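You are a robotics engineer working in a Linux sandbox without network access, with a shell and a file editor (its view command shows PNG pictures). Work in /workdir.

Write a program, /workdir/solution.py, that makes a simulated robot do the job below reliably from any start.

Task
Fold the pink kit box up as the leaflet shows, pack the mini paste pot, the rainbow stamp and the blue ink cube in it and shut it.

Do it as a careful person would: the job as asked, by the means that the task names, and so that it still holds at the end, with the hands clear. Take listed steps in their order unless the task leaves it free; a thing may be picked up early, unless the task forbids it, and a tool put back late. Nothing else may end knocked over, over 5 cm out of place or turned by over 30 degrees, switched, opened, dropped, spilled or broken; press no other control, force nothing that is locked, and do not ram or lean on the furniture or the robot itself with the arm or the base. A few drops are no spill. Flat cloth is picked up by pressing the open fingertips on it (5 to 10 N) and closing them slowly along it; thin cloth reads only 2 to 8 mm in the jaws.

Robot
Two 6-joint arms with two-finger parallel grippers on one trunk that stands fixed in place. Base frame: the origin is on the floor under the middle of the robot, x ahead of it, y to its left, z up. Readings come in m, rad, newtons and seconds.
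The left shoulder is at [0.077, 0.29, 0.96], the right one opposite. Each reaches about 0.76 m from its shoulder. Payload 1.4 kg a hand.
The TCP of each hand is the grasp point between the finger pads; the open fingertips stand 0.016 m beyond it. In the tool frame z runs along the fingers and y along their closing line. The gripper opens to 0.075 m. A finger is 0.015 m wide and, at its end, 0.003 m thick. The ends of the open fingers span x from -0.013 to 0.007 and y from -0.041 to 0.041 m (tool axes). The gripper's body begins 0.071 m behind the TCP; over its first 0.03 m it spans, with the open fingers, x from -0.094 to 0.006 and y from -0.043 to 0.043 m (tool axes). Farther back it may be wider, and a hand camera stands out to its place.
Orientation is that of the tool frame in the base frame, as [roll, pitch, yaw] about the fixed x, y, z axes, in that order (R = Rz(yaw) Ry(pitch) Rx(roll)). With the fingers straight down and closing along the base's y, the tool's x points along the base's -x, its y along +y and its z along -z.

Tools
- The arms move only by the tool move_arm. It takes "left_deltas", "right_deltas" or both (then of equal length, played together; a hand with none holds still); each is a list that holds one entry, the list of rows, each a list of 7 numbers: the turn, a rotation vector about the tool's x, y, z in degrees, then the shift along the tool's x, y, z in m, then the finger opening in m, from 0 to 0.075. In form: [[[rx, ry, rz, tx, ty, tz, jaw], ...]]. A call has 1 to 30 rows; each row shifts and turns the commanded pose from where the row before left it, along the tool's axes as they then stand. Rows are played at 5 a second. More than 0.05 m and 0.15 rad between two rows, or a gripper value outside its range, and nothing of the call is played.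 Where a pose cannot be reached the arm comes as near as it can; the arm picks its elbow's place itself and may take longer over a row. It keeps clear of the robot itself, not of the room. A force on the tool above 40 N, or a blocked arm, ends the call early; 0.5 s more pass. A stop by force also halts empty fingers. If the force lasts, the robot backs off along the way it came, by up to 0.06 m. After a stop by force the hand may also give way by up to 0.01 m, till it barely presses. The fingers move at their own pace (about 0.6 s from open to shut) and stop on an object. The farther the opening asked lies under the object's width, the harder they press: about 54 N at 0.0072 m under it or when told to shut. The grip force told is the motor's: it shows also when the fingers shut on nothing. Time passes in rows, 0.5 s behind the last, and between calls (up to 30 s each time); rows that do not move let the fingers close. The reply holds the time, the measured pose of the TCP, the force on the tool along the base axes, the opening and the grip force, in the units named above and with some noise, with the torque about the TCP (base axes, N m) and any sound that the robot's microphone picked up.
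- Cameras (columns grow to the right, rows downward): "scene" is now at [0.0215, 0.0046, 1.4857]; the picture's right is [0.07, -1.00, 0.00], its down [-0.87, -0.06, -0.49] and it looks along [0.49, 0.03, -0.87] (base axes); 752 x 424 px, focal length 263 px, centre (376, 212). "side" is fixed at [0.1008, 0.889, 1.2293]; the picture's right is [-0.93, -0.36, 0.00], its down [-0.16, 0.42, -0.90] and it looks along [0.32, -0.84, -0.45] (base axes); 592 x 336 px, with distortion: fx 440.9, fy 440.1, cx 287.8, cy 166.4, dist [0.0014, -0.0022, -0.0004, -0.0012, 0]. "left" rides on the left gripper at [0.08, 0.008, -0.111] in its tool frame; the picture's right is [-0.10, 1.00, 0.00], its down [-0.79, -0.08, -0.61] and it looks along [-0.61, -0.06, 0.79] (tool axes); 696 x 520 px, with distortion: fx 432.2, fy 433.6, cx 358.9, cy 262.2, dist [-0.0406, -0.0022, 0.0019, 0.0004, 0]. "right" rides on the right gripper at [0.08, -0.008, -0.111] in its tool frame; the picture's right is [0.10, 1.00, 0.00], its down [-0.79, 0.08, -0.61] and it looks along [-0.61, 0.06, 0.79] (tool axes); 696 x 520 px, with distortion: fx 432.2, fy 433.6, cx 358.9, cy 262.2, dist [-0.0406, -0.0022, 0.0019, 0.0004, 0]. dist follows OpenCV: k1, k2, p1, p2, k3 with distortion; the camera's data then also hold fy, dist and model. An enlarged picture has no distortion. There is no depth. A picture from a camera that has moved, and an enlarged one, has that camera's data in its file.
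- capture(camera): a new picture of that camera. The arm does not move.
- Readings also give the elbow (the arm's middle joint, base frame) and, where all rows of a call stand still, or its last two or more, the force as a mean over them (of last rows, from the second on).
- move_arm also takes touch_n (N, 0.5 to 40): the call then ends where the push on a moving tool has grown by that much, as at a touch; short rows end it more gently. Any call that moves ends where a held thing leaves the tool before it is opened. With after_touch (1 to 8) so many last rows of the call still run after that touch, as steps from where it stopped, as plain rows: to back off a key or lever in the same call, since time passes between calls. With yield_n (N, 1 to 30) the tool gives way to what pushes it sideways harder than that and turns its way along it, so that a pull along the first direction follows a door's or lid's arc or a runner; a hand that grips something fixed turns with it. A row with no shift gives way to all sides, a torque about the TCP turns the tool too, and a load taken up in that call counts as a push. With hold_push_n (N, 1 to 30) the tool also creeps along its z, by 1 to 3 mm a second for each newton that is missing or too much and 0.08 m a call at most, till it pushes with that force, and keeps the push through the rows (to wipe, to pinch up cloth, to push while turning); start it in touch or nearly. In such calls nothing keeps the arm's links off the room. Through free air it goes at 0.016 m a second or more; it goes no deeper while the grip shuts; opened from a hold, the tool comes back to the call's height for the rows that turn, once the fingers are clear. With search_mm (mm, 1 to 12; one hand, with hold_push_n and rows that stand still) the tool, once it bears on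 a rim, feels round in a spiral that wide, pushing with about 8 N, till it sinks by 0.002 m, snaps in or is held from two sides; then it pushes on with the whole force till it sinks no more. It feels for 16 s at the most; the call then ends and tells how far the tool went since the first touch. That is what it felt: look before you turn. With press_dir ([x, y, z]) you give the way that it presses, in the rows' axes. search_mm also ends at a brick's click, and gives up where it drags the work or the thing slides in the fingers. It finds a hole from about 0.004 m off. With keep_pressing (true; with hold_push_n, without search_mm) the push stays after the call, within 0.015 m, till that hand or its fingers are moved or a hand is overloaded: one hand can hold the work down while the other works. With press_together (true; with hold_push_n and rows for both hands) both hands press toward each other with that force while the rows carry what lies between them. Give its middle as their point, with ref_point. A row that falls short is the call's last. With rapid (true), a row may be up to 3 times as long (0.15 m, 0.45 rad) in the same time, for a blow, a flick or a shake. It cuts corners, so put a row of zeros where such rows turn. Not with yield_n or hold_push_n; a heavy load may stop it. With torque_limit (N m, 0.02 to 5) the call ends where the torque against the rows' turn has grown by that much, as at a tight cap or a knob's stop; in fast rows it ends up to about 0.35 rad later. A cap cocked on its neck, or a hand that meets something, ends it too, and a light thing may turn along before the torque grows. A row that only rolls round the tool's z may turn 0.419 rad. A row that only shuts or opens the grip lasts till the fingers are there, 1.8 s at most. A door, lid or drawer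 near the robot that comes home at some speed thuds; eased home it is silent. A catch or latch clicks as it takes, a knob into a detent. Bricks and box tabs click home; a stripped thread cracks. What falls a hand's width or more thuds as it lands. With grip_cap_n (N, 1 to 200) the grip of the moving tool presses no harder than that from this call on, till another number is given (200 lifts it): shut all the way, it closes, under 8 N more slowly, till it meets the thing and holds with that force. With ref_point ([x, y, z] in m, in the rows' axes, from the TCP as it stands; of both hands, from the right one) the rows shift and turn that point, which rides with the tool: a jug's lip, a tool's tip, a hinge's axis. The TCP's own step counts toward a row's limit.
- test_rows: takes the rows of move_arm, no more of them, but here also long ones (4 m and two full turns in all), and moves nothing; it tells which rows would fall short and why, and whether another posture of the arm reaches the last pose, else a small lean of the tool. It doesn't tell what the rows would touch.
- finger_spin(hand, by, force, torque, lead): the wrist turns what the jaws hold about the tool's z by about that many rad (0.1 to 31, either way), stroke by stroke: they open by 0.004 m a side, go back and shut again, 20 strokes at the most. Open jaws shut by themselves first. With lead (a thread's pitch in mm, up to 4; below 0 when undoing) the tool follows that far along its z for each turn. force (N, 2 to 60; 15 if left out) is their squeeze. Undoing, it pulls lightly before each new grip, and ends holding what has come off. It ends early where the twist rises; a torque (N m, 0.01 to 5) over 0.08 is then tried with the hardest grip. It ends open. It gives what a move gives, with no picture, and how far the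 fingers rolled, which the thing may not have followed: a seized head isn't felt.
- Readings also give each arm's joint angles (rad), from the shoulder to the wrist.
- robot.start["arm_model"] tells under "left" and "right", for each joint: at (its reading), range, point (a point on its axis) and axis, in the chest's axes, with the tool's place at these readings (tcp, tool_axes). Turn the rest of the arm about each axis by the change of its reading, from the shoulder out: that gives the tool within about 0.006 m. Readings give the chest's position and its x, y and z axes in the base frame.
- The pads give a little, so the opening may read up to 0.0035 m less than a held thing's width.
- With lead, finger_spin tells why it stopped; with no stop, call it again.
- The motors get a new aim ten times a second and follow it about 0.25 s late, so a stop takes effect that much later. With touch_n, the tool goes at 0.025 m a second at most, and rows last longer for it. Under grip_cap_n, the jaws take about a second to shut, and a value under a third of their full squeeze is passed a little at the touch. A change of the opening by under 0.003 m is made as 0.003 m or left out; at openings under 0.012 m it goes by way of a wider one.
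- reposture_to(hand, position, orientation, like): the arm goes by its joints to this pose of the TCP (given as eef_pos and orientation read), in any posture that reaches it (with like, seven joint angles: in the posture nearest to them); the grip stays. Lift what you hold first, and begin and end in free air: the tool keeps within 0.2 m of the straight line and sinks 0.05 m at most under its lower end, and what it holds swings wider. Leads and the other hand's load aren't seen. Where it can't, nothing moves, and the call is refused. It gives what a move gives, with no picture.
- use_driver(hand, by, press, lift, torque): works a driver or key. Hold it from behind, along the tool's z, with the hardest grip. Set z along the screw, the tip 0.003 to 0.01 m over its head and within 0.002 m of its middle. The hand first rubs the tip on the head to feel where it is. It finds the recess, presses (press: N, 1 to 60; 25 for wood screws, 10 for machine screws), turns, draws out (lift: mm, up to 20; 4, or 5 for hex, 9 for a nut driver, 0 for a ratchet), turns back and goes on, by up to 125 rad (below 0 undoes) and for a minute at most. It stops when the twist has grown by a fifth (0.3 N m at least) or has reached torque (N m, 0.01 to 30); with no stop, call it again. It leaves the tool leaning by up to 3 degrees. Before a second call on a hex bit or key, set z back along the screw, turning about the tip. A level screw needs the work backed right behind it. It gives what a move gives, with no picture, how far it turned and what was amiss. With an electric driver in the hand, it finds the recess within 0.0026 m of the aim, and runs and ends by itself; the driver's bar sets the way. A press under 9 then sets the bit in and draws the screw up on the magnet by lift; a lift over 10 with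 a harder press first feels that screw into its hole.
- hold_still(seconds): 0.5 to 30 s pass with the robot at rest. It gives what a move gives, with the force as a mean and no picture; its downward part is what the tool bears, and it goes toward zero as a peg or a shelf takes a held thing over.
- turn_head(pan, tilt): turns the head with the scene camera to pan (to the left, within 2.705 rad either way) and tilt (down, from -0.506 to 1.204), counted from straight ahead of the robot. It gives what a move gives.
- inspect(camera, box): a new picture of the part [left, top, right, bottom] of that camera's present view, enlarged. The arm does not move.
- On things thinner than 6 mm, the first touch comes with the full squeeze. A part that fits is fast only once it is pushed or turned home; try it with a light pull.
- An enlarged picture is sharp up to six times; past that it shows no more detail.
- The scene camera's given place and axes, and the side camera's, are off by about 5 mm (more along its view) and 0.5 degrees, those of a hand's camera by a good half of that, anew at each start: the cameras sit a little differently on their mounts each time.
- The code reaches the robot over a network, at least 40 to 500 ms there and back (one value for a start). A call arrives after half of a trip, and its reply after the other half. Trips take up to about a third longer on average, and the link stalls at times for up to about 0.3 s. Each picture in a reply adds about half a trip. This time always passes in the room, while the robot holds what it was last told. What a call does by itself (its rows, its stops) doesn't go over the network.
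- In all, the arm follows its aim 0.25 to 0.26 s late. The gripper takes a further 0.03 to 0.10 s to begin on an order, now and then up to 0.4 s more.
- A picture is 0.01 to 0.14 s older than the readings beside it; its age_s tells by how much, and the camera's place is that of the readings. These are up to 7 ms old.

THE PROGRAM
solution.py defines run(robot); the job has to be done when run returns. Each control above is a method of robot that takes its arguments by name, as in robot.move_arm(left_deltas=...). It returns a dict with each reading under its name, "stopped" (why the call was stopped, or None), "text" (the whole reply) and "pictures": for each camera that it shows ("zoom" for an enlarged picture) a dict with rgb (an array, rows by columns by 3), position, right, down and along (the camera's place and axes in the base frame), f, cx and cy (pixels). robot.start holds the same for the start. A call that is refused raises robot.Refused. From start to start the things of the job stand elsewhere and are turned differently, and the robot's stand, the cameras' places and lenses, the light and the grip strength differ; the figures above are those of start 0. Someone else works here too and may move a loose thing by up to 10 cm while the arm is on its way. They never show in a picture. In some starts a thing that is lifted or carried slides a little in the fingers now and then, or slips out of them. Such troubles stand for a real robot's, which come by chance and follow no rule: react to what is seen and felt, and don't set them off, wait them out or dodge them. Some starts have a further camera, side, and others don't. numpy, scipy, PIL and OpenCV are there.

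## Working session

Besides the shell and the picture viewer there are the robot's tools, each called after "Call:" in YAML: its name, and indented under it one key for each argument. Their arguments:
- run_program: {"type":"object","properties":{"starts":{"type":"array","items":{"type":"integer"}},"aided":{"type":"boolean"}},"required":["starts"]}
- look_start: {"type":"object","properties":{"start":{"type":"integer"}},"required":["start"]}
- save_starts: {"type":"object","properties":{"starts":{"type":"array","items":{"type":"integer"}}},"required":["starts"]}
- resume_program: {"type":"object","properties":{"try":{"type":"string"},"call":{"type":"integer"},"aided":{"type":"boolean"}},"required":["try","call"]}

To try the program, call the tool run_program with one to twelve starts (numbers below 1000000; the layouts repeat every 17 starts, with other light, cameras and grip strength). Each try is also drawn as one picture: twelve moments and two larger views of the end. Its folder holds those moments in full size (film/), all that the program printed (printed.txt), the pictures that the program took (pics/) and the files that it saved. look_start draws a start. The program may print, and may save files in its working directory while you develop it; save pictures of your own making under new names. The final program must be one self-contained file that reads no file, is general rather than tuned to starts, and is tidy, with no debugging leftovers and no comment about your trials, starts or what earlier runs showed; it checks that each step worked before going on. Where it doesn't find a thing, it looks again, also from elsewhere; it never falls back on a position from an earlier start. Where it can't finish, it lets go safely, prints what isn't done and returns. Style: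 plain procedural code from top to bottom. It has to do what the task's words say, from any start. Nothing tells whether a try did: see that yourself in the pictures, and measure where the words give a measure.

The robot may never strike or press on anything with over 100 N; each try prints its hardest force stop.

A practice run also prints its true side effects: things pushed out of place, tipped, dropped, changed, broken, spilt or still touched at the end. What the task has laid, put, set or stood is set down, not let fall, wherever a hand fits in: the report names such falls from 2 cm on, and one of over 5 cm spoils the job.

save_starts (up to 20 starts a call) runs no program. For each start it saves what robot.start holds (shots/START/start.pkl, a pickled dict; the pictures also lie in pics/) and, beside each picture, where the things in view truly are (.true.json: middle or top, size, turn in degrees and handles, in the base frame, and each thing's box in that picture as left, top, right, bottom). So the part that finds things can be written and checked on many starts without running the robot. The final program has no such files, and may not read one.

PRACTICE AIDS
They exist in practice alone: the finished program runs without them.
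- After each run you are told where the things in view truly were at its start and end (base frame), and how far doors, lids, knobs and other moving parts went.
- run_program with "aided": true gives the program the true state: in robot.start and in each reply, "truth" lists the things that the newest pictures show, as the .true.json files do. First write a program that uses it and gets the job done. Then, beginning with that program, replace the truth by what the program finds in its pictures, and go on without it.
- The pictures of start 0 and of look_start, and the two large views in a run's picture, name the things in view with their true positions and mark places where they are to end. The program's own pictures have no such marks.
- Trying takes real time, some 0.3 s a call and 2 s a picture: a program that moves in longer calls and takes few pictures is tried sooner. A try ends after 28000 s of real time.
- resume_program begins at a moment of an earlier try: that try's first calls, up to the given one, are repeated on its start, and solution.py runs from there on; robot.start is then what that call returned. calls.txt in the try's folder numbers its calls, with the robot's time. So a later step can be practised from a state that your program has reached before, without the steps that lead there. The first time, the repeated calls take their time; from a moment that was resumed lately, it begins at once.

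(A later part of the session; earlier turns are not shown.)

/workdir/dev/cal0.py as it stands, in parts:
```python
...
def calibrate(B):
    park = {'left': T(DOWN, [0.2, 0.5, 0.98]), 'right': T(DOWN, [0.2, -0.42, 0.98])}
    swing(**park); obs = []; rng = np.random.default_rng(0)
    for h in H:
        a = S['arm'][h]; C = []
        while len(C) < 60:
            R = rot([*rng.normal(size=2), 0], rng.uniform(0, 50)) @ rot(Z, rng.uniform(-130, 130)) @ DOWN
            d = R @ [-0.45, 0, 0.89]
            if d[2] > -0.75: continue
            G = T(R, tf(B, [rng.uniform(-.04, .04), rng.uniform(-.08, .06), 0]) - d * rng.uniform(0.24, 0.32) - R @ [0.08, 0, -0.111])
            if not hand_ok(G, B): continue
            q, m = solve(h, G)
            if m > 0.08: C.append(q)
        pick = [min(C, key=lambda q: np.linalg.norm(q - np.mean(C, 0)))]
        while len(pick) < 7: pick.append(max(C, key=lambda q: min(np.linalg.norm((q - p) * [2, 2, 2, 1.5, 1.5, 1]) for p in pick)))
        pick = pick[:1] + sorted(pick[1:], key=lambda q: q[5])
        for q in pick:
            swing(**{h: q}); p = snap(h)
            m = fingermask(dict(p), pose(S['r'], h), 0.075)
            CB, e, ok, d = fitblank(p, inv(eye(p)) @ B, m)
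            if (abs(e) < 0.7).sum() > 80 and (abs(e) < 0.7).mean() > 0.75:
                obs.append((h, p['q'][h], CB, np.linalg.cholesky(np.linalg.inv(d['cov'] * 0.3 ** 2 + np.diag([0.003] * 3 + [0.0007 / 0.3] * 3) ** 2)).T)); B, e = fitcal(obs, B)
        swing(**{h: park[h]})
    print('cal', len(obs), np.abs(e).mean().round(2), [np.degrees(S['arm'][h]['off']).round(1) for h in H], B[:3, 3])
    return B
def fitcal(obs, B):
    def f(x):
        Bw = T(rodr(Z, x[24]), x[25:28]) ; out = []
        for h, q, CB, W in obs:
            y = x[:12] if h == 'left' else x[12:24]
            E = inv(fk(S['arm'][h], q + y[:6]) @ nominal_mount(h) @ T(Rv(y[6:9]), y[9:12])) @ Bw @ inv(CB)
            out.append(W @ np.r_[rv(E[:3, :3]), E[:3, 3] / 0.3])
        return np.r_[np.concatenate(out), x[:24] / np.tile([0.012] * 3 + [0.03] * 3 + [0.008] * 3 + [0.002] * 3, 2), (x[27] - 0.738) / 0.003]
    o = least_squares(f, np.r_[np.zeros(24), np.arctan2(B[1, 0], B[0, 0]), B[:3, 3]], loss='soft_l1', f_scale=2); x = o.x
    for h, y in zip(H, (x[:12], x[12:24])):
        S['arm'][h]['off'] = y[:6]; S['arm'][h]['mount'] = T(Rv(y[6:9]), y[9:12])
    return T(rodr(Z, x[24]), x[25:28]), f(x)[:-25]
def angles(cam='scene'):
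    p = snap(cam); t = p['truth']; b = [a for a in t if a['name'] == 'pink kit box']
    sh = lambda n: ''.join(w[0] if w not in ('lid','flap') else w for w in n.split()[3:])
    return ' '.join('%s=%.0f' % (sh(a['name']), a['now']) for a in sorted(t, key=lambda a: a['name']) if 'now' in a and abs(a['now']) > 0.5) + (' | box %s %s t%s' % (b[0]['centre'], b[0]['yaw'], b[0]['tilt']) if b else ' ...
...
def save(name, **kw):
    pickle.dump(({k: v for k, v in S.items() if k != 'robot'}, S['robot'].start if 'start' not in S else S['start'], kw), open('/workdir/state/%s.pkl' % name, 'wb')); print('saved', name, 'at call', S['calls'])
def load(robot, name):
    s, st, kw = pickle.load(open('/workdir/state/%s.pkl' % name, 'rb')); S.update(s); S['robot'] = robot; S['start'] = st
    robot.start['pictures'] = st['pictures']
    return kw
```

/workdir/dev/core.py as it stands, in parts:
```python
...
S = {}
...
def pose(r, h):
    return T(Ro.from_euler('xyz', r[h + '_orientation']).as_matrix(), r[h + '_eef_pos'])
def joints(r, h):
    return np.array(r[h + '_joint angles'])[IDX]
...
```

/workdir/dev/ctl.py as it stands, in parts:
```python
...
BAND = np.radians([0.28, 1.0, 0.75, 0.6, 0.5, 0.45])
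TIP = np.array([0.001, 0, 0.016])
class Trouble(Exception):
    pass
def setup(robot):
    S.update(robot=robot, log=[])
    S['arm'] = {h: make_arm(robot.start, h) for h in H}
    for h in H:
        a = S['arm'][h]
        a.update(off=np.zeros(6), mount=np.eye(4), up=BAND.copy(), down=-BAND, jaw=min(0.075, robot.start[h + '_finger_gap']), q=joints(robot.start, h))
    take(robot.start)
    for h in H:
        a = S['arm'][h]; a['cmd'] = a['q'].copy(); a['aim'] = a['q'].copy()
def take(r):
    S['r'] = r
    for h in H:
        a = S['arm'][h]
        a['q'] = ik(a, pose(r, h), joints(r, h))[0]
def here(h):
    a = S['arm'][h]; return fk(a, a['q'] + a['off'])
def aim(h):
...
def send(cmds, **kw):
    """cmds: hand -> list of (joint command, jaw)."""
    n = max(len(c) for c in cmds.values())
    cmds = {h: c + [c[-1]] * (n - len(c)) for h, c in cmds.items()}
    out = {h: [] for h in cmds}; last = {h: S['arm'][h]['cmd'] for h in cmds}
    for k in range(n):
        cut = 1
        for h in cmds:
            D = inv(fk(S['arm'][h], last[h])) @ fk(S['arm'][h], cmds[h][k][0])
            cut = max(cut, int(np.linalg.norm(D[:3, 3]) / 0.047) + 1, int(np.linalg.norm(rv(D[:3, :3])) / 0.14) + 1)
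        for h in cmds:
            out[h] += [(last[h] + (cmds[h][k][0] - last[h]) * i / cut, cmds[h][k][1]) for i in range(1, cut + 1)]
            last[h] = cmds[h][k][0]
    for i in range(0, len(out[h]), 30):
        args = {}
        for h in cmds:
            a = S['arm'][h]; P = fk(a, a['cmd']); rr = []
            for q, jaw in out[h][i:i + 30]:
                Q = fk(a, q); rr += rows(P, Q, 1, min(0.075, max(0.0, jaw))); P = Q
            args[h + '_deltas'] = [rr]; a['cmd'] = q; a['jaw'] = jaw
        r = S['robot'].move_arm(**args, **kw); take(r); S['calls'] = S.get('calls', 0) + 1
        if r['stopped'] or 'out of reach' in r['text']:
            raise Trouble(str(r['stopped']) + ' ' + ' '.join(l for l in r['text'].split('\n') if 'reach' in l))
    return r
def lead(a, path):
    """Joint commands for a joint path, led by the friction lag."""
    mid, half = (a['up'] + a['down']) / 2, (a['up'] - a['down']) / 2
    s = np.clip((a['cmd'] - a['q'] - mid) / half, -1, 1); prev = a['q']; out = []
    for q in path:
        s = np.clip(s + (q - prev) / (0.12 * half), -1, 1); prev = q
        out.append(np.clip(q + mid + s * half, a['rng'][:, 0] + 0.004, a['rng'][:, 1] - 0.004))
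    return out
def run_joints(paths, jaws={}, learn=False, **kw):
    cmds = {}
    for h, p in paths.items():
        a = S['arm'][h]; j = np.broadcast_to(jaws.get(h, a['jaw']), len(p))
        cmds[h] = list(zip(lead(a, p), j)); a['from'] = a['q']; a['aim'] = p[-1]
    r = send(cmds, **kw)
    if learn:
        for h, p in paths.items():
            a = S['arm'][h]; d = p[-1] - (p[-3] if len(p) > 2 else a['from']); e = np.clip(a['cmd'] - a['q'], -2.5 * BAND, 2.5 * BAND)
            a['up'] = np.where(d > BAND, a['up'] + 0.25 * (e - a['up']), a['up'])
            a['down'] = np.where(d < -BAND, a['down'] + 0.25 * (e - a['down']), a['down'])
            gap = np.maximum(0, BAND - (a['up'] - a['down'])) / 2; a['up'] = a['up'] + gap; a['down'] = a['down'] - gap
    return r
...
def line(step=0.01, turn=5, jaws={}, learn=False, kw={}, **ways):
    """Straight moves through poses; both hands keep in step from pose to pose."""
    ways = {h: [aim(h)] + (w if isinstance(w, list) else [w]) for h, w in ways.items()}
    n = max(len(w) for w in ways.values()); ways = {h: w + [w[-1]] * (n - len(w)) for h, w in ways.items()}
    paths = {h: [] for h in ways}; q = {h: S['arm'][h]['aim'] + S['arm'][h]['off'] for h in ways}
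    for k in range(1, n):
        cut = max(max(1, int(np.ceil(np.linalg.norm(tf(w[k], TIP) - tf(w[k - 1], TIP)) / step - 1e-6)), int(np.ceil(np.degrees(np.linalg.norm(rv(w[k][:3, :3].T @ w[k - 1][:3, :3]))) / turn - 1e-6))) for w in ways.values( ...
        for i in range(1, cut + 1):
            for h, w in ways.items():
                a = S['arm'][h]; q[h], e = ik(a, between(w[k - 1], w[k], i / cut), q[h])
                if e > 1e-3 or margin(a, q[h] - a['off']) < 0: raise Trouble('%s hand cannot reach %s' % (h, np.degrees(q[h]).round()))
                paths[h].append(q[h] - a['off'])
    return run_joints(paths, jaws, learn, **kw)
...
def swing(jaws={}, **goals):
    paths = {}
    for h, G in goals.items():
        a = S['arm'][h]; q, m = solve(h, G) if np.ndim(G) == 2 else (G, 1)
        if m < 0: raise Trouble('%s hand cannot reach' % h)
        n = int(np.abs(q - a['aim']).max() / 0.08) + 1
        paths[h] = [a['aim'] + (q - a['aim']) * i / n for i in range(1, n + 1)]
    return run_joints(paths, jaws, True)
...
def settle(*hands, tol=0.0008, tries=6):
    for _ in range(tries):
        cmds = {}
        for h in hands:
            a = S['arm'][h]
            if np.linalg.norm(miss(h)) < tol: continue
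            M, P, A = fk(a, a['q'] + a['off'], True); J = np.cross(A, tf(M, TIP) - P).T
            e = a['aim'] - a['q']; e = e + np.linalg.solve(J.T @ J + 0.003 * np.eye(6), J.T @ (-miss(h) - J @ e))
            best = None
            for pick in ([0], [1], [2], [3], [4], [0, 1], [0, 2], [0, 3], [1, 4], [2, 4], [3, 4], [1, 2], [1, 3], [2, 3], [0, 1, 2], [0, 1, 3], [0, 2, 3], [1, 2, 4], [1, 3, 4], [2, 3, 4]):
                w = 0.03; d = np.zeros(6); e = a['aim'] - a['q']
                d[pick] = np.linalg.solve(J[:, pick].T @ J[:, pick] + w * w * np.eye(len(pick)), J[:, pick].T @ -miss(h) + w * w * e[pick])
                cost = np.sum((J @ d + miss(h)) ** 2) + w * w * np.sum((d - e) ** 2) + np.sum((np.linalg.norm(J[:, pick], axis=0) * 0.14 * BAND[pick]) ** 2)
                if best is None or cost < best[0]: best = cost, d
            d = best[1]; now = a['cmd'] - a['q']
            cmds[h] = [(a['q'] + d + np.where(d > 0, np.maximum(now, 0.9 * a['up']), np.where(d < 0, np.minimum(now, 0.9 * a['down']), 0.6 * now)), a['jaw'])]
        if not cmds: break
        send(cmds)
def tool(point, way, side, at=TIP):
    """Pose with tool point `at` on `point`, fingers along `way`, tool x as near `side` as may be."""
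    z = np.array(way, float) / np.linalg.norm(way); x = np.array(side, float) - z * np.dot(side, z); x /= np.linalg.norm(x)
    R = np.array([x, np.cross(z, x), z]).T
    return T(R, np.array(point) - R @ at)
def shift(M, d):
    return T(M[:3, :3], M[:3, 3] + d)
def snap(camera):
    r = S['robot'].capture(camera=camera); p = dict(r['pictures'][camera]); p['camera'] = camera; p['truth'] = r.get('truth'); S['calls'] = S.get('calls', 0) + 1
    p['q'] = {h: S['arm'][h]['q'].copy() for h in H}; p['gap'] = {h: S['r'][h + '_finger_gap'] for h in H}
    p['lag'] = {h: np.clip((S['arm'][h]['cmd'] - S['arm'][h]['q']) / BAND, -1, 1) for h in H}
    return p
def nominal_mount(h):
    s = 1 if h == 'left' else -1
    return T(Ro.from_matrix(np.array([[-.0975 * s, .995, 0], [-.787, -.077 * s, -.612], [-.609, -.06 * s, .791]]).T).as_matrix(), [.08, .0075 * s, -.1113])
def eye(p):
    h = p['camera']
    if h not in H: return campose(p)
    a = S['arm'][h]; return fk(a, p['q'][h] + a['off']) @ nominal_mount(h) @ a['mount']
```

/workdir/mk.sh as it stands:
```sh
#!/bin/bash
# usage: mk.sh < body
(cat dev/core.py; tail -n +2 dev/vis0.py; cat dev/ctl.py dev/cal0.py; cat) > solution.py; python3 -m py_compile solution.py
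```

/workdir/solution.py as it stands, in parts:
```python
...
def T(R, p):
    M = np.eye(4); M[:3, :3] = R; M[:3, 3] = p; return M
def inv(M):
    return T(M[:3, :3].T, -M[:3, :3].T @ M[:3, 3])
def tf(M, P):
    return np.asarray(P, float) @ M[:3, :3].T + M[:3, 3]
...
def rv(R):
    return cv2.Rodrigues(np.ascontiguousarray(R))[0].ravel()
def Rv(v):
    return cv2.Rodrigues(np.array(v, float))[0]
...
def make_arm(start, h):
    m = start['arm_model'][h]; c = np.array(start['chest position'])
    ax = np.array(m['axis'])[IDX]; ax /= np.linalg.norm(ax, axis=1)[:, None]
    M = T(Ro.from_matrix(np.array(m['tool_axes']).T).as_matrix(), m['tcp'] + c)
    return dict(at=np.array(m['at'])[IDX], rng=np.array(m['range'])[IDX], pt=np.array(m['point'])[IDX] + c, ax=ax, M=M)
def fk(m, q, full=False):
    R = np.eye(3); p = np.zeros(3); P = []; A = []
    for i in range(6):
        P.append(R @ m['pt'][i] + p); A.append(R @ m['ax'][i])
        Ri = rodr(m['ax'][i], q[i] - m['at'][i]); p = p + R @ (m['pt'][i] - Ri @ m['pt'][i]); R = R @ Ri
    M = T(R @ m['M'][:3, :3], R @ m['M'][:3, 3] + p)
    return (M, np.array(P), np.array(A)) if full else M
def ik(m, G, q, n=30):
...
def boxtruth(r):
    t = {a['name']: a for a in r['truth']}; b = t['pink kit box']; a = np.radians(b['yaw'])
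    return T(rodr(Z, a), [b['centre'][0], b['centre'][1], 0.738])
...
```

Call:
run_program:
  starts: [5]
  aided: true

```text
start 5: the program crashed; ended at 122 s after 52 calls; force stops 0; side effects: none; picture: runs/007_start5/film.png
truly, at the start (base frame, m): pink kit box middle [0.432, 0.108, 0.739], turned 0.0 degrees; mini paste pot middle [0.266, -0.178, 0.749], turned -130.0 degrees; pink kit box inside top [0.432, 0.11, 0.74], turned 0.0 degrees; rainbow stamp middle [0.534, -0.234, 0.749], turned 17.0 degrees; blue ink cube middle [0.327, -0.089, 0.748], turned 0.0 degrees; pink kit box left side middle [0.325, 0.108, 0.739], turned to -0.0 degrees (shut 90.0, open 0.0); pink kit box left back ear middle [0.324, 0.218, 0.739], turned to 0.0 degrees (shut 90.0, open 0.0); pink kit box left front ear middle [0.325, -0.004, 0.739], turned to -0.0 degrees (shut 90.0, open 0.0); black project board middle [0.437, 0.12, 0.734], turned -90.0 degrees; pink kit box back wall middle [0.431, 0.219, 0.739], turned to -0.0 degrees (shut 90.0, open 0.0); pink kit box front wall middle [0.432, -0.002, 0.739], turned to -0.0 degrees (shut 90.0, open 0.0); pink kit box inner wall middle [0.432, -0.059, 0.739], turned to -0.0 degrees (shut 90.0, open 0.0); pink kit box left lid wing middle [0.332, 0.329, 0.739], turned to 0.0 degrees (shut 90.0, open 0.0); pink kit box wall top middle [0.432, -0.031, 0.739], turned to -0.0 degrees (shut 90.0, open 0.0); pink kit box right side middle [0.539, 0.109, 0.739], turned to -0.0 degrees (shut 90.0, open 0.0); pink kit box lid middle [0.431, 0.326, 0.739], turned to 0.0 degrees (shut 90.0, open 0.0)
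truly, at the end (base frame, m): pink kit box middle [0.432, 0.108, 0.739], turned 0.0 degrees; mini paste pot middle [0.266, -0.178, 0.749], turned -130.0 degrees; pink kit box inside top [0.432, 0.11, 0.74], turned 0.0 degrees; rainbow stamp middle [0.534, -0.234, 0.749], turned 17.0 degrees; blue ink cube middle [0.327, -0.089, 0.748], turned 0.0 degrees; pink kit box left side middle [0.325, 0.108, 0.739], turned to -0.0 degrees (shut 90.0, open 0.0); pink kit box left back ear middle [0.324, 0.218, 0.739], turned to 0.0 degrees (shut 90.0, open 0.0); black project board middle [0.437, 0.12, 0.734], turned -90.0 degrees; pink kit box back wall middle [0.431, 0.219, 0.739], turned to -0.0 degrees (shut 90.0, open 0.0); pink kit box left front ear middle [0.325, -0.004, 0.739], turned to -0.0 degrees (shut 90.0, open 0.0); pink kit box left lid wing middle [0.332, 0.329, 0.739], turned to 0.0 degrees (shut 90.0, open 0.0); pink kit box front wall middle [0.432, -0.002, 0.739], turned to -0.0 degrees (shut 90.0, open 0.0); pink kit box lid middle [0.431, 0.326, 0.739], turned to 0.0 degrees (shut 90.0, open 0.0); pink kit box right side middle [0.539, 0.109, 0.739], turned to -0.0 degrees (shut 90.0, open 0.0); pink kit box wall top middle [0.432, -0.031, 0.739], turned to -0.0 degrees (shut 90.0, open 0.0); pink kit box right back ear middle [0.538, 0.219, 0.739], turned to 0.0 degrees (shut 90.0, open 0.0)
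truly, parts that move: pink kit box left side turns from 90 (shut) to 0 (open) degrees: -0 at the start, -0 to -0 on the way, -0 at the end; pink kit box left back ear turns from 90 (shut) to 0 (open) degrees: 0 at the start, 0 to 0 on the way, 0 at the end; pink kit box left front ear turns from 90 (shut) to 0 (open) degrees: -0 at the start, -0 to -0 on the way, -0 at the end; pink kit box back wall turns from 90 (shut) to 0 (open) degrees: -0 at the start, -0 to -0 on the way, -0 at the end; pink kit box front wall turns from 90 (shut) to 0 (open) degrees: -0 at the start, -0 to -0 on the way, -0 at the end; pink kit box inner wall turns from 90 (shut) to 0 (open) degrees: -0 at the start, -0 to -0 on the way, -0 at the end; pink kit box left lid wing turns from 90 (shut) to 0 (open) degrees: 0 at the start, 0 to 0 on the way, 0 at the end; pink kit box wall top turns from 90 (shut) to 0 (open) degrees: -0 at the start, -0 to -0 on the way, -0 at the end
cal 14 0.99 [array([ 1.1, -0.2,  0.2, -1. ,  1. ,  1.8]), array([-1.4, -0.1,  0.6,  1.8, -0.6, -0.9])] [0.4316 0.1022 0.7397]
saved s5cal at call 34
[-1.1  0.9 -1.1] [-1.6  0.8 -2.1] 6
[-0.9  1.5 -2.2] [ 0.4 -0.5  0.4] 2
[-1.3  0.3 -0.8] [-0.7  0.5 -0.2] 6
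Traceback (most recent call last):
  File "solution.py", line 337, in run
    line(left=G, learn=True); m = miss('left'); c = S['calls']; settle('left'); print((m * 1e3).round(1), (miss('left') * 1e3).round(1), S['calls'] - c)
    ~~~~^^^^^^^^^^^^^^^^^^^^
  File "solution.py", line 219, in line
    if e > 1e-3 or margin(a, q[h] - a['off']) < 0: raise Trouble('%s hand cannot reach %s' % (h, np.degrees(q[h]).round()))
                                                   ^^^^^^^^^^^^^^^^^^^^^^^^^^^^^^^^^^^^^^^^^^^^^^^^^^^^^^^^^^^^^^^^^^^^^^^^
<run_path>.Trouble: left hand cannot reach [16. 82. 17. 81. 90. 16.]
```

```bash
cd /workdir
cat > /tmp/c4.py <<'E'
import sys; sys.path.insert(0,'dev')
from vis0 import *
exec(open('dev/ctl.py').read())
def grav(m,q):
    M,P,A=fk(m,q,True)
    C=[(P[1]+P[2])/2,(P[2]+P[3])/2,(P[3]+P[4])/2,P[5],tf(M,[-0.04,0,-0.09])]; ms=[1.47,.98,.47,.4,.7]; first=[1,2,3,4,5]
    return np.array([sum(A[j]@np.cross(c-P[j],[0,0,-9.81*w]) for c,w,f in zip(C,ms,first) if f>=j) for j in range(6)])
for run in ('005_start5','005_start4'):
    st,res=pickle.load(open(f'runs/{run}/res.pkl','rb')); B0=boxtruth(st); M={h:make_arm(st,h) for h in H}
    _,out=pickle.load(open(f'runs/{run}/out.pkl','rb'))
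    D=[d for d in res if d['n']>80 and np.linalg.norm((d['true']-d['tool'])[:3,3])<0.018]
    for d in D:
        m=M[d['h']]; d['q']=ik(m,d['tool'],d['q'])[0]; d['g']=grav(m,d['q']); d['s']=np.clip((d['qc']-d['q'])/BAND*2,-1,1); d['mv']=np.sign(d['q']-d['q0'])
        d['W']=np.linalg.cholesky(np.linalg.inv(d['cov']*0.25**2+np.diag([0.002]*3+[0.0005/0.3]*3)**2)).T
    for mode in ('o','oc','ocb','ocm','ocbg','ocbgh','ocbgl'):
        def f(x,tipe=False):
            out=[]; Bw=B0@T(Rv([0,0,x[0]]),x[1:4])
            for d in D:
                y=x[4:][:54] if d['h']=='left' else x[4:][54:]
                q=d['q']+y[:6]
                if 'c' in mode: q=q+y[12:18]*d['g']*[0,.1,.1,.3,.3,.3]
                if 'b' in mode: q=q+y[18:24]*d['s']
                if 'm' in mode: q=q+y[18:24]*d['mv']
                if 'g' in mode: q=q+y[24:30]*np.tanh(d['g']/0.15)*[0,0,0,1,1,0]
                if 'h' in mode: q=q+(y[30:36]*np.sin(d['q'])+y[36:42]*np.cos(d['q']))
                m=M[d['h']]
                if 'l' in mode: m=dict(m,pt=m['pt']+np.r_[y[42:54].reshape(4,3),np.zeros((2,3))]*0.1)
                mnt=nominal_mount(d['h']); E=inv(fk(m,q)@mnt@T(Rv(y[6:9]),y[9:12]))@Bw@inv(d['CB'])
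                tip=tf(inv(mnt),[0,0,0.016])
                out.append((tf(E,tip)-tip)*1e3 if tipe else d['W']@np.r_[rv(E[:3,:3]),E[:3,3]/0.3])
            return np.array(out)
        pr=np.r_[1,1,1,1,np.tile([.03]*6+[.01]*3+[.003]*3+[.01]*42,2)]
        act=np.array([k for k in range(112) if k<4 or (k-4)%54<12 or {2:'c',3:'b' if 'b' in mode else 'm',4:'g',5:'h',6:'h',7:'l',8:'l'}[(k-4)%54//6] in mode])
        def full(z): x=np.zeros(112); x[act]=z; return x
        o=least_squares(lambda z:np.r_[f(full(z)).ravel(),z/pr[act]],np.zeros(len(act)),loss='soft_l1',f_scale=2,max_nfev=12); x=full(o.x)
        print(run,mode,'cost',round(o.cost),'tip',(np.median(abs(f(x,True)),0)*1.48).round(2),'box',np.degrees(x[0]).round(2),(x[1:4]*1e3).round(1))
        if mode=='ocbg':
            for y in (x[4:58],x[58:]): print('    off',np.degrees(y[:6]).round(2),'c',(np.degrees(y[12:18])*[0,.1,.1,.3,.3,.3]).round(2),'b',np.degrees(y[18:24]).round(2),'g',np.degrees(y[27:29]).round(2),'mnt',np.degrees(y[6:9]).round(2),(y[9:12]*1e3).round(1))
E
time python3 /tmp/c4.py
```

```text
005_start5 o cost 420 tip [0.82 1.14 0.91] box -0.52 [-0.2 -5.6  1.4]
005_start5 oc cost 386 tip [0.91 1.19 0.68] box -0.54 [-0.3 -5.8  2.1]
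005_start5 ocb cost 298 tip [0.68 0.86 0.58] box -0.57 [ 0.1 -6.   2.9]
005_start5 ocm cost 353 tip [0.73 0.86 0.66] box -0.63 [ 0.9 -5.6  1.4]
005_start5 ocbg cost 291 tip [0.71 0.87 0.52] box -0.58 [ 0.1 -6.1  2.8]
    off [ 1.14 -0.79  0.24 -0.94  1.12  1.76] c [-0.    0.04  0.    0.24  0.   -0.01] b [-0.15 -0.06 -0.01 -0.04 -0.02 -0.  ] g [0.15 0.03] mnt [ 0.07  0.15 -0.22] [ 1.  -0.8 -1.6]
    off [-1.35 -0.44  0.25  1.35 -0.57 -0.6 ] c [-0.    0.04  0.07  0.1  -0.02 -0.01] b [-0.12 -0.17 -0.18 -0.11 -0.01 -0.08] g [0.22 0.06] mnt [-0.29  0.18  0.02] [ 0.5 -0.3 -3. ]
005_start5 ocbgh cost 279 tip [0.73 0.73 0.56] box -0.59 [-0.1 -6.2  3.1]
005_start5 ocbgl cost 297 tip [0.61 0.82 0.52] box -0.54 [ 0.8 -5.5  1.8]
005_start4 o cost 741 tip [1.59 1.36 0.99] box 0.36 [ 1.8  2.6 -0.8]
005_start4 oc cost 759 tip [1.56 1.6  1.05] box 0.36 [ 2.   2.4 -1.3]
005_start4 ocb cost 697 tip [1.23 1.29 0.62] box 0.36 [ 1.9  2.3 -1.2]
005_start4 ocm cost 692 tip [1.16 1.2  0.67] box 0.37 [ 2.   2.4 -0.9]
005_start4 ocbg cost 755 tip [1.04 1.3  0.54] box 0.36 [ 1.9  2.  -1.2]
    off [ 0.    0.37 -0.01  0.13  2.31  0.54] c [ 0.    0.03 -0.    0.01 -0.01 -0.  ] b [-0.16 -0.09 -0.01  0.01 -0.07  0.  ] g [ 0.31 -0.38] mnt [-0.04  0.74 -0.11] [0.7 0.9 2.2]
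    off [0.24 0.16 0.15 0.05 1.08 0.95] c [ 0.    0.02  0.01  0.01  0.   -0.  ] b [-0.13 -0.03 -0.01 -0.06  0.03 -0.06] g [0.06 0.13] mnt [-0.13 -0.71  0.6 ] [ 3.4  0.3 -0.2]
005_start4 ocbgh cost 442 tip [0.83 0.9  0.6 ] box 0.27 [ 2.   2.7 -1.2]
005_start4 ocbgl cost 751 tip [1.04 1.26 0.55] box 0.36 [ 1.9  2.  -1.3]
real	1m48.011s
user	1m57.039s
sys	0m0.382s
```

```bash
cd /workdir; cat > /tmp/c5.py <<'E'
import sys; sys.path.insert(0,'dev')
from vis0 import *
exec(open('dev/ctl.py').read())
exec(open('/tmp/c4.py').read().split('for run in')[0].split("read())\n")[1])
def fkb(m,Q):
    R=np.broadcast_to(np.eye(3),(len(Q),3,3)); p=np.zeros((len(Q),3))
    for i in range(6):
        a=m['ax'][i]; K=np.array([[0,-a[2],a[1]],[a[2],0,-a[0]],[-a[1],a[0],0]]); t=(Q[:,i]-m['at'][i])[:,None,None]
        Ri=np.eye(3)+np.sin(t)*K+(1-np.cos(t))*(K@K); p=p+np.einsum('nij,nj->ni',R,m['pt'][i]-Ri@m['pt'][i]); R=R@Ri
    M=np.zeros((len(Q),4,4)); M[:,:3,:3]=R; M[:,:3,3]=p; M[:,3,3]=1
    return M@m['M']
for run in ('005_start5','005_start4'):
    st,res=pickle.load(open(f'runs/{run}/res.pkl','rb')); B0=boxtruth(st)
    for h in H:
        m0=make_arm(st,h); D=[d for d in res if d['h']==h and d['n']>80 and np.linalg.norm((d['true']-d['tool'])[:3,3])<0.018]
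        Q=np.array([ik(m0,d['tool'],d['q'])[0] for d in D]); G=np.array([grav(m0,q) for q in Q]); Sg=np.clip((np.array([d['qc'] for d in D])-Q)/BAND*2,-1,1)
        W=np.array([np.linalg.cholesky(np.linalg.inv(d['cov']*0.25**2+np.diag([0.001]*3+[0.0003/0.3]*3)**2)).T for d in D]); BC=np.array([inv(d['CB']) for d in D]); mnt=nominal_mount(h); tip=np.r_[tf(inv(mnt),[0,0,0.016]),1]
        blocks=dict(o=[.03]*6,m=[.01]*3+[.003]*3,B=[.005,.005,1e-4,.01,.01,.01],c=[1e-9,.001,.001,.005,.005,.005],b=[.004]*6,g=[1e-9]*3+[.005]*3,s=[.01]*6,h=[.01]*12,H=[.005]*12,l=[.002]*18,a=[.005]*18)
        for mode in ('omB','omBb','omBbc','omBbcg','omBbcgs','omBbcgh','omBbcgH','omBbcgl','omBbcga','omBbcghla'):
            pr=np.concatenate([blocks[k] for k in mode]); cut=np.cumsum([len(blocks[k]) for k in mode])[:-1]
            def f(z,tipe=False):
                y={k:np.zeros(len(v)) for k,v in blocks.items()}; y.update(zip(mode,np.split(z*pr,cut)))
                q=Q+y['o']+y['c']*G+y['b']*Sg+y['g']*np.tanh(G/0.1)+y['s']*(Q-Q.mean(0))+y['h'][:6]*np.sin(Q)+y['h'][6:]*np.cos(Q)+y['H'][:6]*np.sin(2*Q)+y['H'][6:]*np.cos(2*Q)
                ax=m0['ax']+y['a'].reshape(6,3); m=dict(m0,pt=m0['pt']+y['l'].reshape(6,3),ax=ax/np.linalg.norm(ax,axis=1)[:,None])
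                E=np.linalg.inv(fkb(m,q)@mnt@T(Rv(y['m'][:3]),y['m'][3:]))@B0@T(Rv(y['B'][:3]),y['B'][3:])@BC
                if tipe: return (E@tip-tip)[:,:3]*1e3,y
                return np.einsum('nij,nj->ni',W,np.c_[(E[:,2,1]-E[:,1,2])/2,(E[:,0,2]-E[:,2,0])/2,(E[:,1,0]-E[:,0,1])/2,E[:,:3,3]/0.3]).ravel()
            o=least_squares(lambda z:np.r_[f(z),z],np.zeros(len(pr)),loss='soft_l1',f_scale=2,max_nfev=40); e,y=f(o.x,True)
            print(run[4:],h,mode.ljust(10),'cost',round(o.cost),'tip',(np.median(abs(e),0)*1.48).round(2),'box',np.degrees(y['B'][:3]).round(2),(y['B'][3:]*1e3).round(1),'mnt',(y['m'][3:]*1e3).round(1))
            if mode=='omBbcg': print('      ',{k:np.degrees(y[k]).round(2).tolist() for k in 'obcg'})
E
time python3 /tmp/c5.py
```

```text
start5 left omB        cost 367 tip [0.55 1.   0.64] box [-0.18  0.28  0.  ] [ 0.1 -3.1  0.6] mnt [ 1.2 -0.5 -1.5]
start5 left omBb       cost 247 tip [0.45 0.49 0.6 ] box [-0.06  0.64  0.  ] [-0.6 -4.  -1.1] mnt [ 1.2 -0.1 -2.4]
start5 left omBbc      cost 171 tip [0.65 0.45 0.45] box [0.17 0.92 0.  ] [-1.6 -3.  -4. ] mnt [ 1.1 -0.9 -1.4]
start5 left omBbcg     cost 167 tip [0.63 0.44 0.34] box [0.15 0.92 0.  ] [-1.6 -3.2 -4.1] mnt [ 1.1 -0.9 -1.5]
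       {'o': [0.71, 0.34, -0.12, -0.95, 0.83, 1.9], 'b': [-0.17, -0.05, 0.01, -0.02, -0.08, -0.02], 'c': [-0.0, 0.03, 0.04, 0.41, 0.41, -0.0], 'g': [0.0, -0.0, 0.0, 0.09, 0.04, -0.03]}
start5 left omBbcgs    cost 161 tip [0.44 0.51 0.35] box [0.21 1.05 0.  ] [-2.5 -2.5 -5.1] mnt [ 1.1 -1.2 -1.2]
start5 left omBbcgh    cost 157 tip [0.51 0.41 0.38] box [0.22 1.04 0.  ] [-2.4 -2.6 -5.1] mnt [ 1.1 -1.2 -1.2]
start5 left omBbcgH    cost 156 tip [0.56 0.36 0.38] box [0.23 1.04 0.  ] [-2.4 -2.6 -5.1] mnt [ 1.1 -1.1 -1.2]
start5 left omBbcgl    cost 157 tip [0.59 0.4  0.29] box [0.3  0.91 0.  ] [-1.6 -2.4 -4.9] mnt [ 0.5 -1.3 -1. ]
start5 left omBbcga    cost 156 tip [0.49 0.51 0.38] box [-0.01  0.48  0.  ] [ 0.  -4.1 -1.3] mnt [ 1.2 -1.1 -1.1]
start5 left omBbcghla  cost 141 tip [0.51 0.48 0.32] box [0.18 0.51 0.  ] [ 0.3 -2.8 -2. ] mnt [ 0.4 -1.4 -0.5]
start5 right omB        cost 332 tip [1.   0.96 0.48] box [ 0.74  0.67 -0.  ] [-7.6  2.2  3. ] mnt [-0.1 -0.5 -3.1]
start5 right omBb       cost 182 tip [0.45 0.3  0.47] box [ 0.64  0.85 -0.  ] [-8.   2.5  1.8] mnt [-0.2  0.1 -3.8]
start5 right omBbc      cost 160 tip [0.43 0.36 0.48] box [ 0.38  1.1  -0.  ] [-9.2  1.3 -0.7] mnt [-0.2 -0.  -3.6]
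start5 right omBbcg     cost 155 tip [0.49 0.36 0.43] box [ 0.34  1.12 -0.  ] [-9.4  1.3 -1. ] mnt [-0.2 -0.  -3.7]
       {'o': [-0.52, 0.57, -0.26, 1.58, -1.43, -0.25], 'b': [-0.15, -0.1, -0.06, -0.05, -0.05, -0.06], 'c': [0.0, 0.02, 0.07, 0.21, 0.26, -0.01], 'g': [0.0, -0.0, 0.0, 0.11, 0.09, -0.15]}
start5 right omBbcgs    cost 141 tip [0.48 0.36 0.44] box [ 0.25  1.2  -0.  ] [-10.    0.7  -1.9] mnt [-0.2 -0.4 -3.2]
start5 right omBbcgh    cost 136 tip [0.5  0.34 0.37] box [ 0.27  1.18 -0.  ] [-9.9  0.9 -1.6] mnt [-0.2 -0.3 -3.3]
start5 right omBbcgH    cost 136 tip [0.55 0.33 0.33] box [ 0.31  1.13 -0.  ] [-9.7  1.  -1. ] mnt [-0.2 -0.3 -3.5]
start5 right omBbcgl    cost 149 tip [0.47 0.33 0.47] box [ 0.33  1.13 -0.  ] [-9.4  2.1 -3.1] mnt [-0.2 -0.7 -2.4]
start5 right omBbcga    cost 145 tip [0.42 0.34 0.41] box [ 0.59  0.5  -0.  ] [-6.9  2.3  4.1] mnt [-0.2 -0.2 -3.4]
start5 right omBbcghla  cost 126 tip [0.5  0.43 0.38] box [ 0.39  0.72 -0.  ] [-7.   1.7 -0.1] mnt [ 0.1 -1.  -2.7]
start4 left omB        cost 434 tip [1.17 0.66 1.  ] box [0.4  0.67 0.  ] [-3.1  6.8 -1.9] mnt [3.  1.4 1.5]
start4 left omBb       cost 268 tip [0.77 0.5  0.58] box [0.7  0.93 0.  ] [-4.8  6.3 -3.8] mnt [2.8 1.2 1.7]
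start4 left omBbc      cost 213 tip [0.66 0.39 0.54] box [1.14 0.99 0.  ] [-5.   8.5 -5.8] mnt [2.8 0.6 2.3]
start4 left omBbcg     cost 205 tip [0.61 0.44 0.54] box [1.15 0.98 0.  ] [-4.9  8.6 -6.4] mnt [2.8 0.5 2.3]
       {'o': [0.71, 0.73, 0.52, 0.84, 2.61, 1.18], 'b': [-0.17, -0.08, -0.01, -0.11, -0.08, -0.05], 'c': [-0.0, 0.05, -0.08, 0.4, 0.32, 0.03], 'g': [0.0, 0.0, -0.0, 0.1, 0.09, 0.33]}
start4 left omBbcgs    cost 200 tip [0.67 0.42 0.56] box [1.16 1.   0.  ] [-5.1  9.4 -5.2] mnt [2.8 0.7 1.9]
start4 left omBbcgh    cost 196 tip [0.6  0.42 0.42] box [1.18 1.01 0.  ] [-5.1  9.4 -5.2] mnt [2.8 0.7 1.9]
start4 left omBbcgH    cost 194 tip [0.56 0.41 0.36] box [1.15 0.99 0.  ] [-5.   9.3 -5. ] mnt [2.8 0.7 2. ]
start4 left omBbcgl    cost 188 tip [0.51 0.35 0.33] box [1.41 1.03 0.  ] [-5.4  8.4 -7.3] mnt [1.8 0.9 3.2]
start4 left omBbcga    cost 192 tip [0.62 0.41 0.42] box [0.46 0.84 0.  ] [-4.4  5.3 -1.5] mnt [3.  0.7 1.6]
start4 left omBbcghla  cost 172 tip [0.59 0.37 0.36] box [0.64 0.87 0.  ] [-5.   5.2 -1.4] mnt [2.  1.1 3.2]
start4 right omB        cost 374 tip [1.05 0.93 0.62] box [ 0.83  0.34 -0.  ] [-2.6  6.5  0.6] mnt [ 0.8  1.4 -1.7]
start4 right omBb       cost 278 tip [0.89 0.75 0.46] box [ 0.81  0.47 -0.  ] [-2.7  6.4 -0.7] mnt [ 0.8  1.3 -2.1]
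start4 right omBbc      cost 238 tip [0.82 0.64 0.44] box [ 0.81  0.91 -0.  ] [-5.   6.1 -2.8] mnt [ 0.7  1.1 -1.8]
start4 right omBbcg     cost 233 tip [0.94 0.5  0.47] box [ 0.8   0.91 -0.  ] [-5.   6.2 -3.1] mnt [ 0.7  1.  -1.7]
       {'o': [0.44, -0.42, 0.92, 0.12, 0.9, 2.39], 'b': [-0.12, -0.05, -0.03, -0.11, -0.06, -0.07], 'c': [0.0, 0.07, -0.01, 0.21, 0.52, 0.02], 'g': [0.0, 0.0, 0.0, 0.13, 0.06, 0.18]}
start4 right omBbcgs    cost 221 tip [0.91 0.43 0.51] box [ 0.78  0.93 -0.  ] [-5.5  6.1 -2.3] mnt [ 0.7  1.2 -1.9]
start4 right omBbcgh    cost 220 tip [0.9  0.44 0.55] box [ 0.8   0.89 -0.  ] [-5.3  6.2 -2. ] mnt [ 0.7  1.2 -2. ]
start4 right omBbcgH    cost 223 tip [0.87 0.4  0.53] box [ 0.81  0.89 -0.  ] [-5.2  6.3 -2.1] mnt [ 0.7  1.3 -2. ]
start4 right omBbcgl    cost 223 tip [0.92 0.46 0.42] box [ 0.88  0.86 -0.  ] [-5.4  6.  -2.3] mnt [ 0.5  1.2 -1. ]
start4 right omBbcga    cost 221 tip [0.91 0.56 0.27] box [ 0.61  0.49 -0.  ] [-3.4  5.4  0.5] mnt [ 0.7  1.  -1.7]
start4 right omBbcghla  cost 203 tip [0.93 0.43 0.39] box [ 0.54  0.39 -0.  ] [-3.3  5.5  1.6] mnt [ 0.5  1.  -1. ]
real	0m7.478s
user	0m12.190s
sys	0m0.152s
```

```bash
cd /workdir
python3 - <<'E'
s=open('dev/ctl.py').read()
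s=s.replace('''class Trouble''','''PLAY = np.radians([0.15, 0.07, 0.03, 0.07, 0.07, 0.05])
FLEX = np.radians([0, 0.04, 0, 0.3, 0.35, 0])
def flex(m, q):
    M, P, A = fk(m, q, True)
    C = np.array([(P[1] + P[2]) / 2, (P[2] + P[3]) / 2, (P[3] + P[4]) / 2, P[5], tf(M, [-0.04, 0, -0.09])]); W = 9.81 * np.array([1.47, .98, .47, .4, .7])
    g = np.zeros(6)
    for j in (1, 3, 4):
        d = W[j - 1:] @ (C[j - 1:] - P[j]); g[j] = A[j][1] * d[0] - A[j][0] * d[1]
    return FLEX * g
class Trouble''')
s=s.replace('''        a.update(off=np.zeros(6), mount''','''        a.update(nom=dict(a), cmd=joints(robot.start, h), mount''')
s=s.replace('''        a['q'] = ik(a, pose(r, h), joints(r, h))[0]''','''        q = ik(a['nom'], pose(r, h), joints(r, h))[0]; a['sag'] = flex(a['nom'], q)
        a['q'] = q + a['sag'] - PLAY * np.clip(2 * (a['cmd'] - q) / BAND, -1, 1)''')
s=s.replace("a['cmd'] = a['q'].copy(); a['aim']","a['aim']")
s=s.replace(" + a['off']","").replace(" - a['off']","").replace(" + S['arm'][h]['off']","")
s=s.replace("up=BAND.copy(), down=-BAND","up=BAND + PLAY, down=-BAND - PLAY")
s=s.replace("D = inv(fk(S['arm'][h], last[h])) @ fk(S['arm'][h], cmds[h][k][0])","D = inv(fk(S['arm'][h]['nom'], last[h])) @ fk(S['arm'][h]['nom'], cmds[h][k][0])")
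s=s.replace("P = fk(a, a['cmd'])","P = fk(a['nom'], a['cmd'])").replace("Q = fk(a, q); rr","Q = fk(a['nom'], q); rr")
s=s.replace("s = np.clip((a['cmd'] - a['q'] - mid) / half","s = np.clip((lag(a) - mid) / half")
s=s.replace("np.clip(q + mid + s * half,","np.clip(q - flex(a['nom'], q) + mid + s * half,")
s=s.replace("e = np.clip(a['cmd'] - a['q'], -2.5","e = np.clip(lag(a), -2.5")
s=s.replace("now = a['cmd'] - a['q']","now = lag(a)").replace("[(a['q'] + d + np.where","[(a['q'] - a['sag'] + d + np.where")
s=s.replace("def here(h):","def lag(a):\n    return a['cmd'] + a['sag'] - a['q']\ndef here(h):")
s=s.replace("    p['lag'] = {h: np.clip((S['arm'][h]['cmd'] - S['arm'][h]['q']) / BAND, -1, 1) for h in H}\n","")
open('dev/ctl.py','w').write(s)
s=open('dev/cal0.py').read()
a=s.index('def fitcal'); b=s.index('def angles')
s=s[:a]+'''def fkb(m, Q):
    R = np.broadcast_to(np.eye(3), (len(Q), 3, 3)); p = np.zeros((len(Q), 3))
    for i in range(6):
        a = m['ax'][i]; K = np.array([[0, -a[2], a[1]], [a[2], 0, -a[0]], [-a[1], a[0], 0]]); t = (Q[:, i] - m['at'][i])[:, None, None]
        Ri = np.eye(3) + np.sin(t) * K + (1 - np.cos(t)) * (K @ K); p = p + np.einsum('nij,nj->ni', R, m['pt'][i] - Ri @ m['pt'][i]); R = R @ Ri
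    M = np.zeros((len(Q), 4, 4)); M[:, :3, :3] = R; M[:, :3, 3] = p; M[:, 3, 3] = 1
    return M @ m['M']
def fitcal(obs, B, h):
    a = S['arm'][h]; m = a['nom']; obs = [o for o in obs if o[0] == h]
    Q = np.array([o[1] for o in obs]); BC = np.array([inv(o[2]) for o in obs]); W = np.array([o[3] for o in obs])
    pr = np.array([.012] * 3 + [.025] * 3 + [.009] * 3 + [.002] * 3 + [.007, .012, 1e-4, .007, .007, .007])
    def base(x): return T(Rv(x[12:15]), m['pt'][0] - Rv(x[12:15]) @ m['pt'][0] + x[15:18])
    def f(z):
        x = z * pr; E = np.linalg.inv(base(x) @ fkb(m, Q + x[:6]) @ nominal_mount(h) @ T(Rv(x[6:9]), x[9:12])) @ B @ BC
        return np.einsum('nij,nj->ni', W, np.c_[(E[:, 2, 1] - E[:, 1, 2]) / 2, (E[:, 0, 2] - E[:, 2, 0]) / 2, (E[:, 1, 0] - E[:, 0, 1]) / 2, E[:, :3, 3] / 0.3]).ravel()
    z = least_squares(lambda z: np.r_[f(z), z], np.zeros(18), loss='soft_l1', f_scale=2, max_nfev=30).x; x = z * pr; G = base(x)
    a.update(at=m['at'] - x[:6], pt=tf(G, m['pt']), ax=m['ax'] @ G[:3, :3].T, M=G @ m['M'], mount=T(Rv(x[6:9]), x[9:12]), x=x)
    return f(z)
'''+s[b:]
s=s.replace("B, e = fitcal(obs, B)","e = fitcal(obs, B, h)").replace("[0.003] * 3 + [0.0007 / 0.3]","[0.0015] * 3 + [0.0004 / 0.3]")
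s=s.replace('''        swing(**{h: park[h]})
    print('cal', len(obs), np.abs(e).mean().round(2), [np.degrees(S['arm'][h]['off']).round(1) for h in H], B[:3, 3])''','''        swing(**{h: park[h]})
        print('cal', len(obs), np.abs(e).mean().round(2), np.degrees(a['x'][[0,1,2,3,4,5,12,13]]).round(1), (a['x'][15:] * 1e3).round(1))''')
s=s.replace("len(pick) < 7","len(pick) < 8")
open('dev/cal0.py','w').write(s)
E
./mk.sh <<'E'
def run(robot):
    setup(robot); B = calibrate(boxtruth(robot.start)); save('s8cal', B=B)
    for h, p in (('right', [0, -0.03, 0]), ('left', [-.1, 0.2, 0])):
        G = tool(tf(B, p), -Z, -X)
        swing(**{h: shift(G, [0, 0, .06])}, jaws={h: 0})
        for z in (.01, .006, .004, .002, 0, -.002, -.004, -.008, -.012, -.016):
            line(**{h: shift(G, [0, 0, z])}); a = S['arm'][h]
            print(z, (tf(inv(B) @ here(h), TIP) * 1e3).round(1), np.degrees(lag(a)).round(1), S['r'][h + '_force'])
        line(**{h: shift(G, [0, 0, .1])})
E
```

```text
(no output)
```

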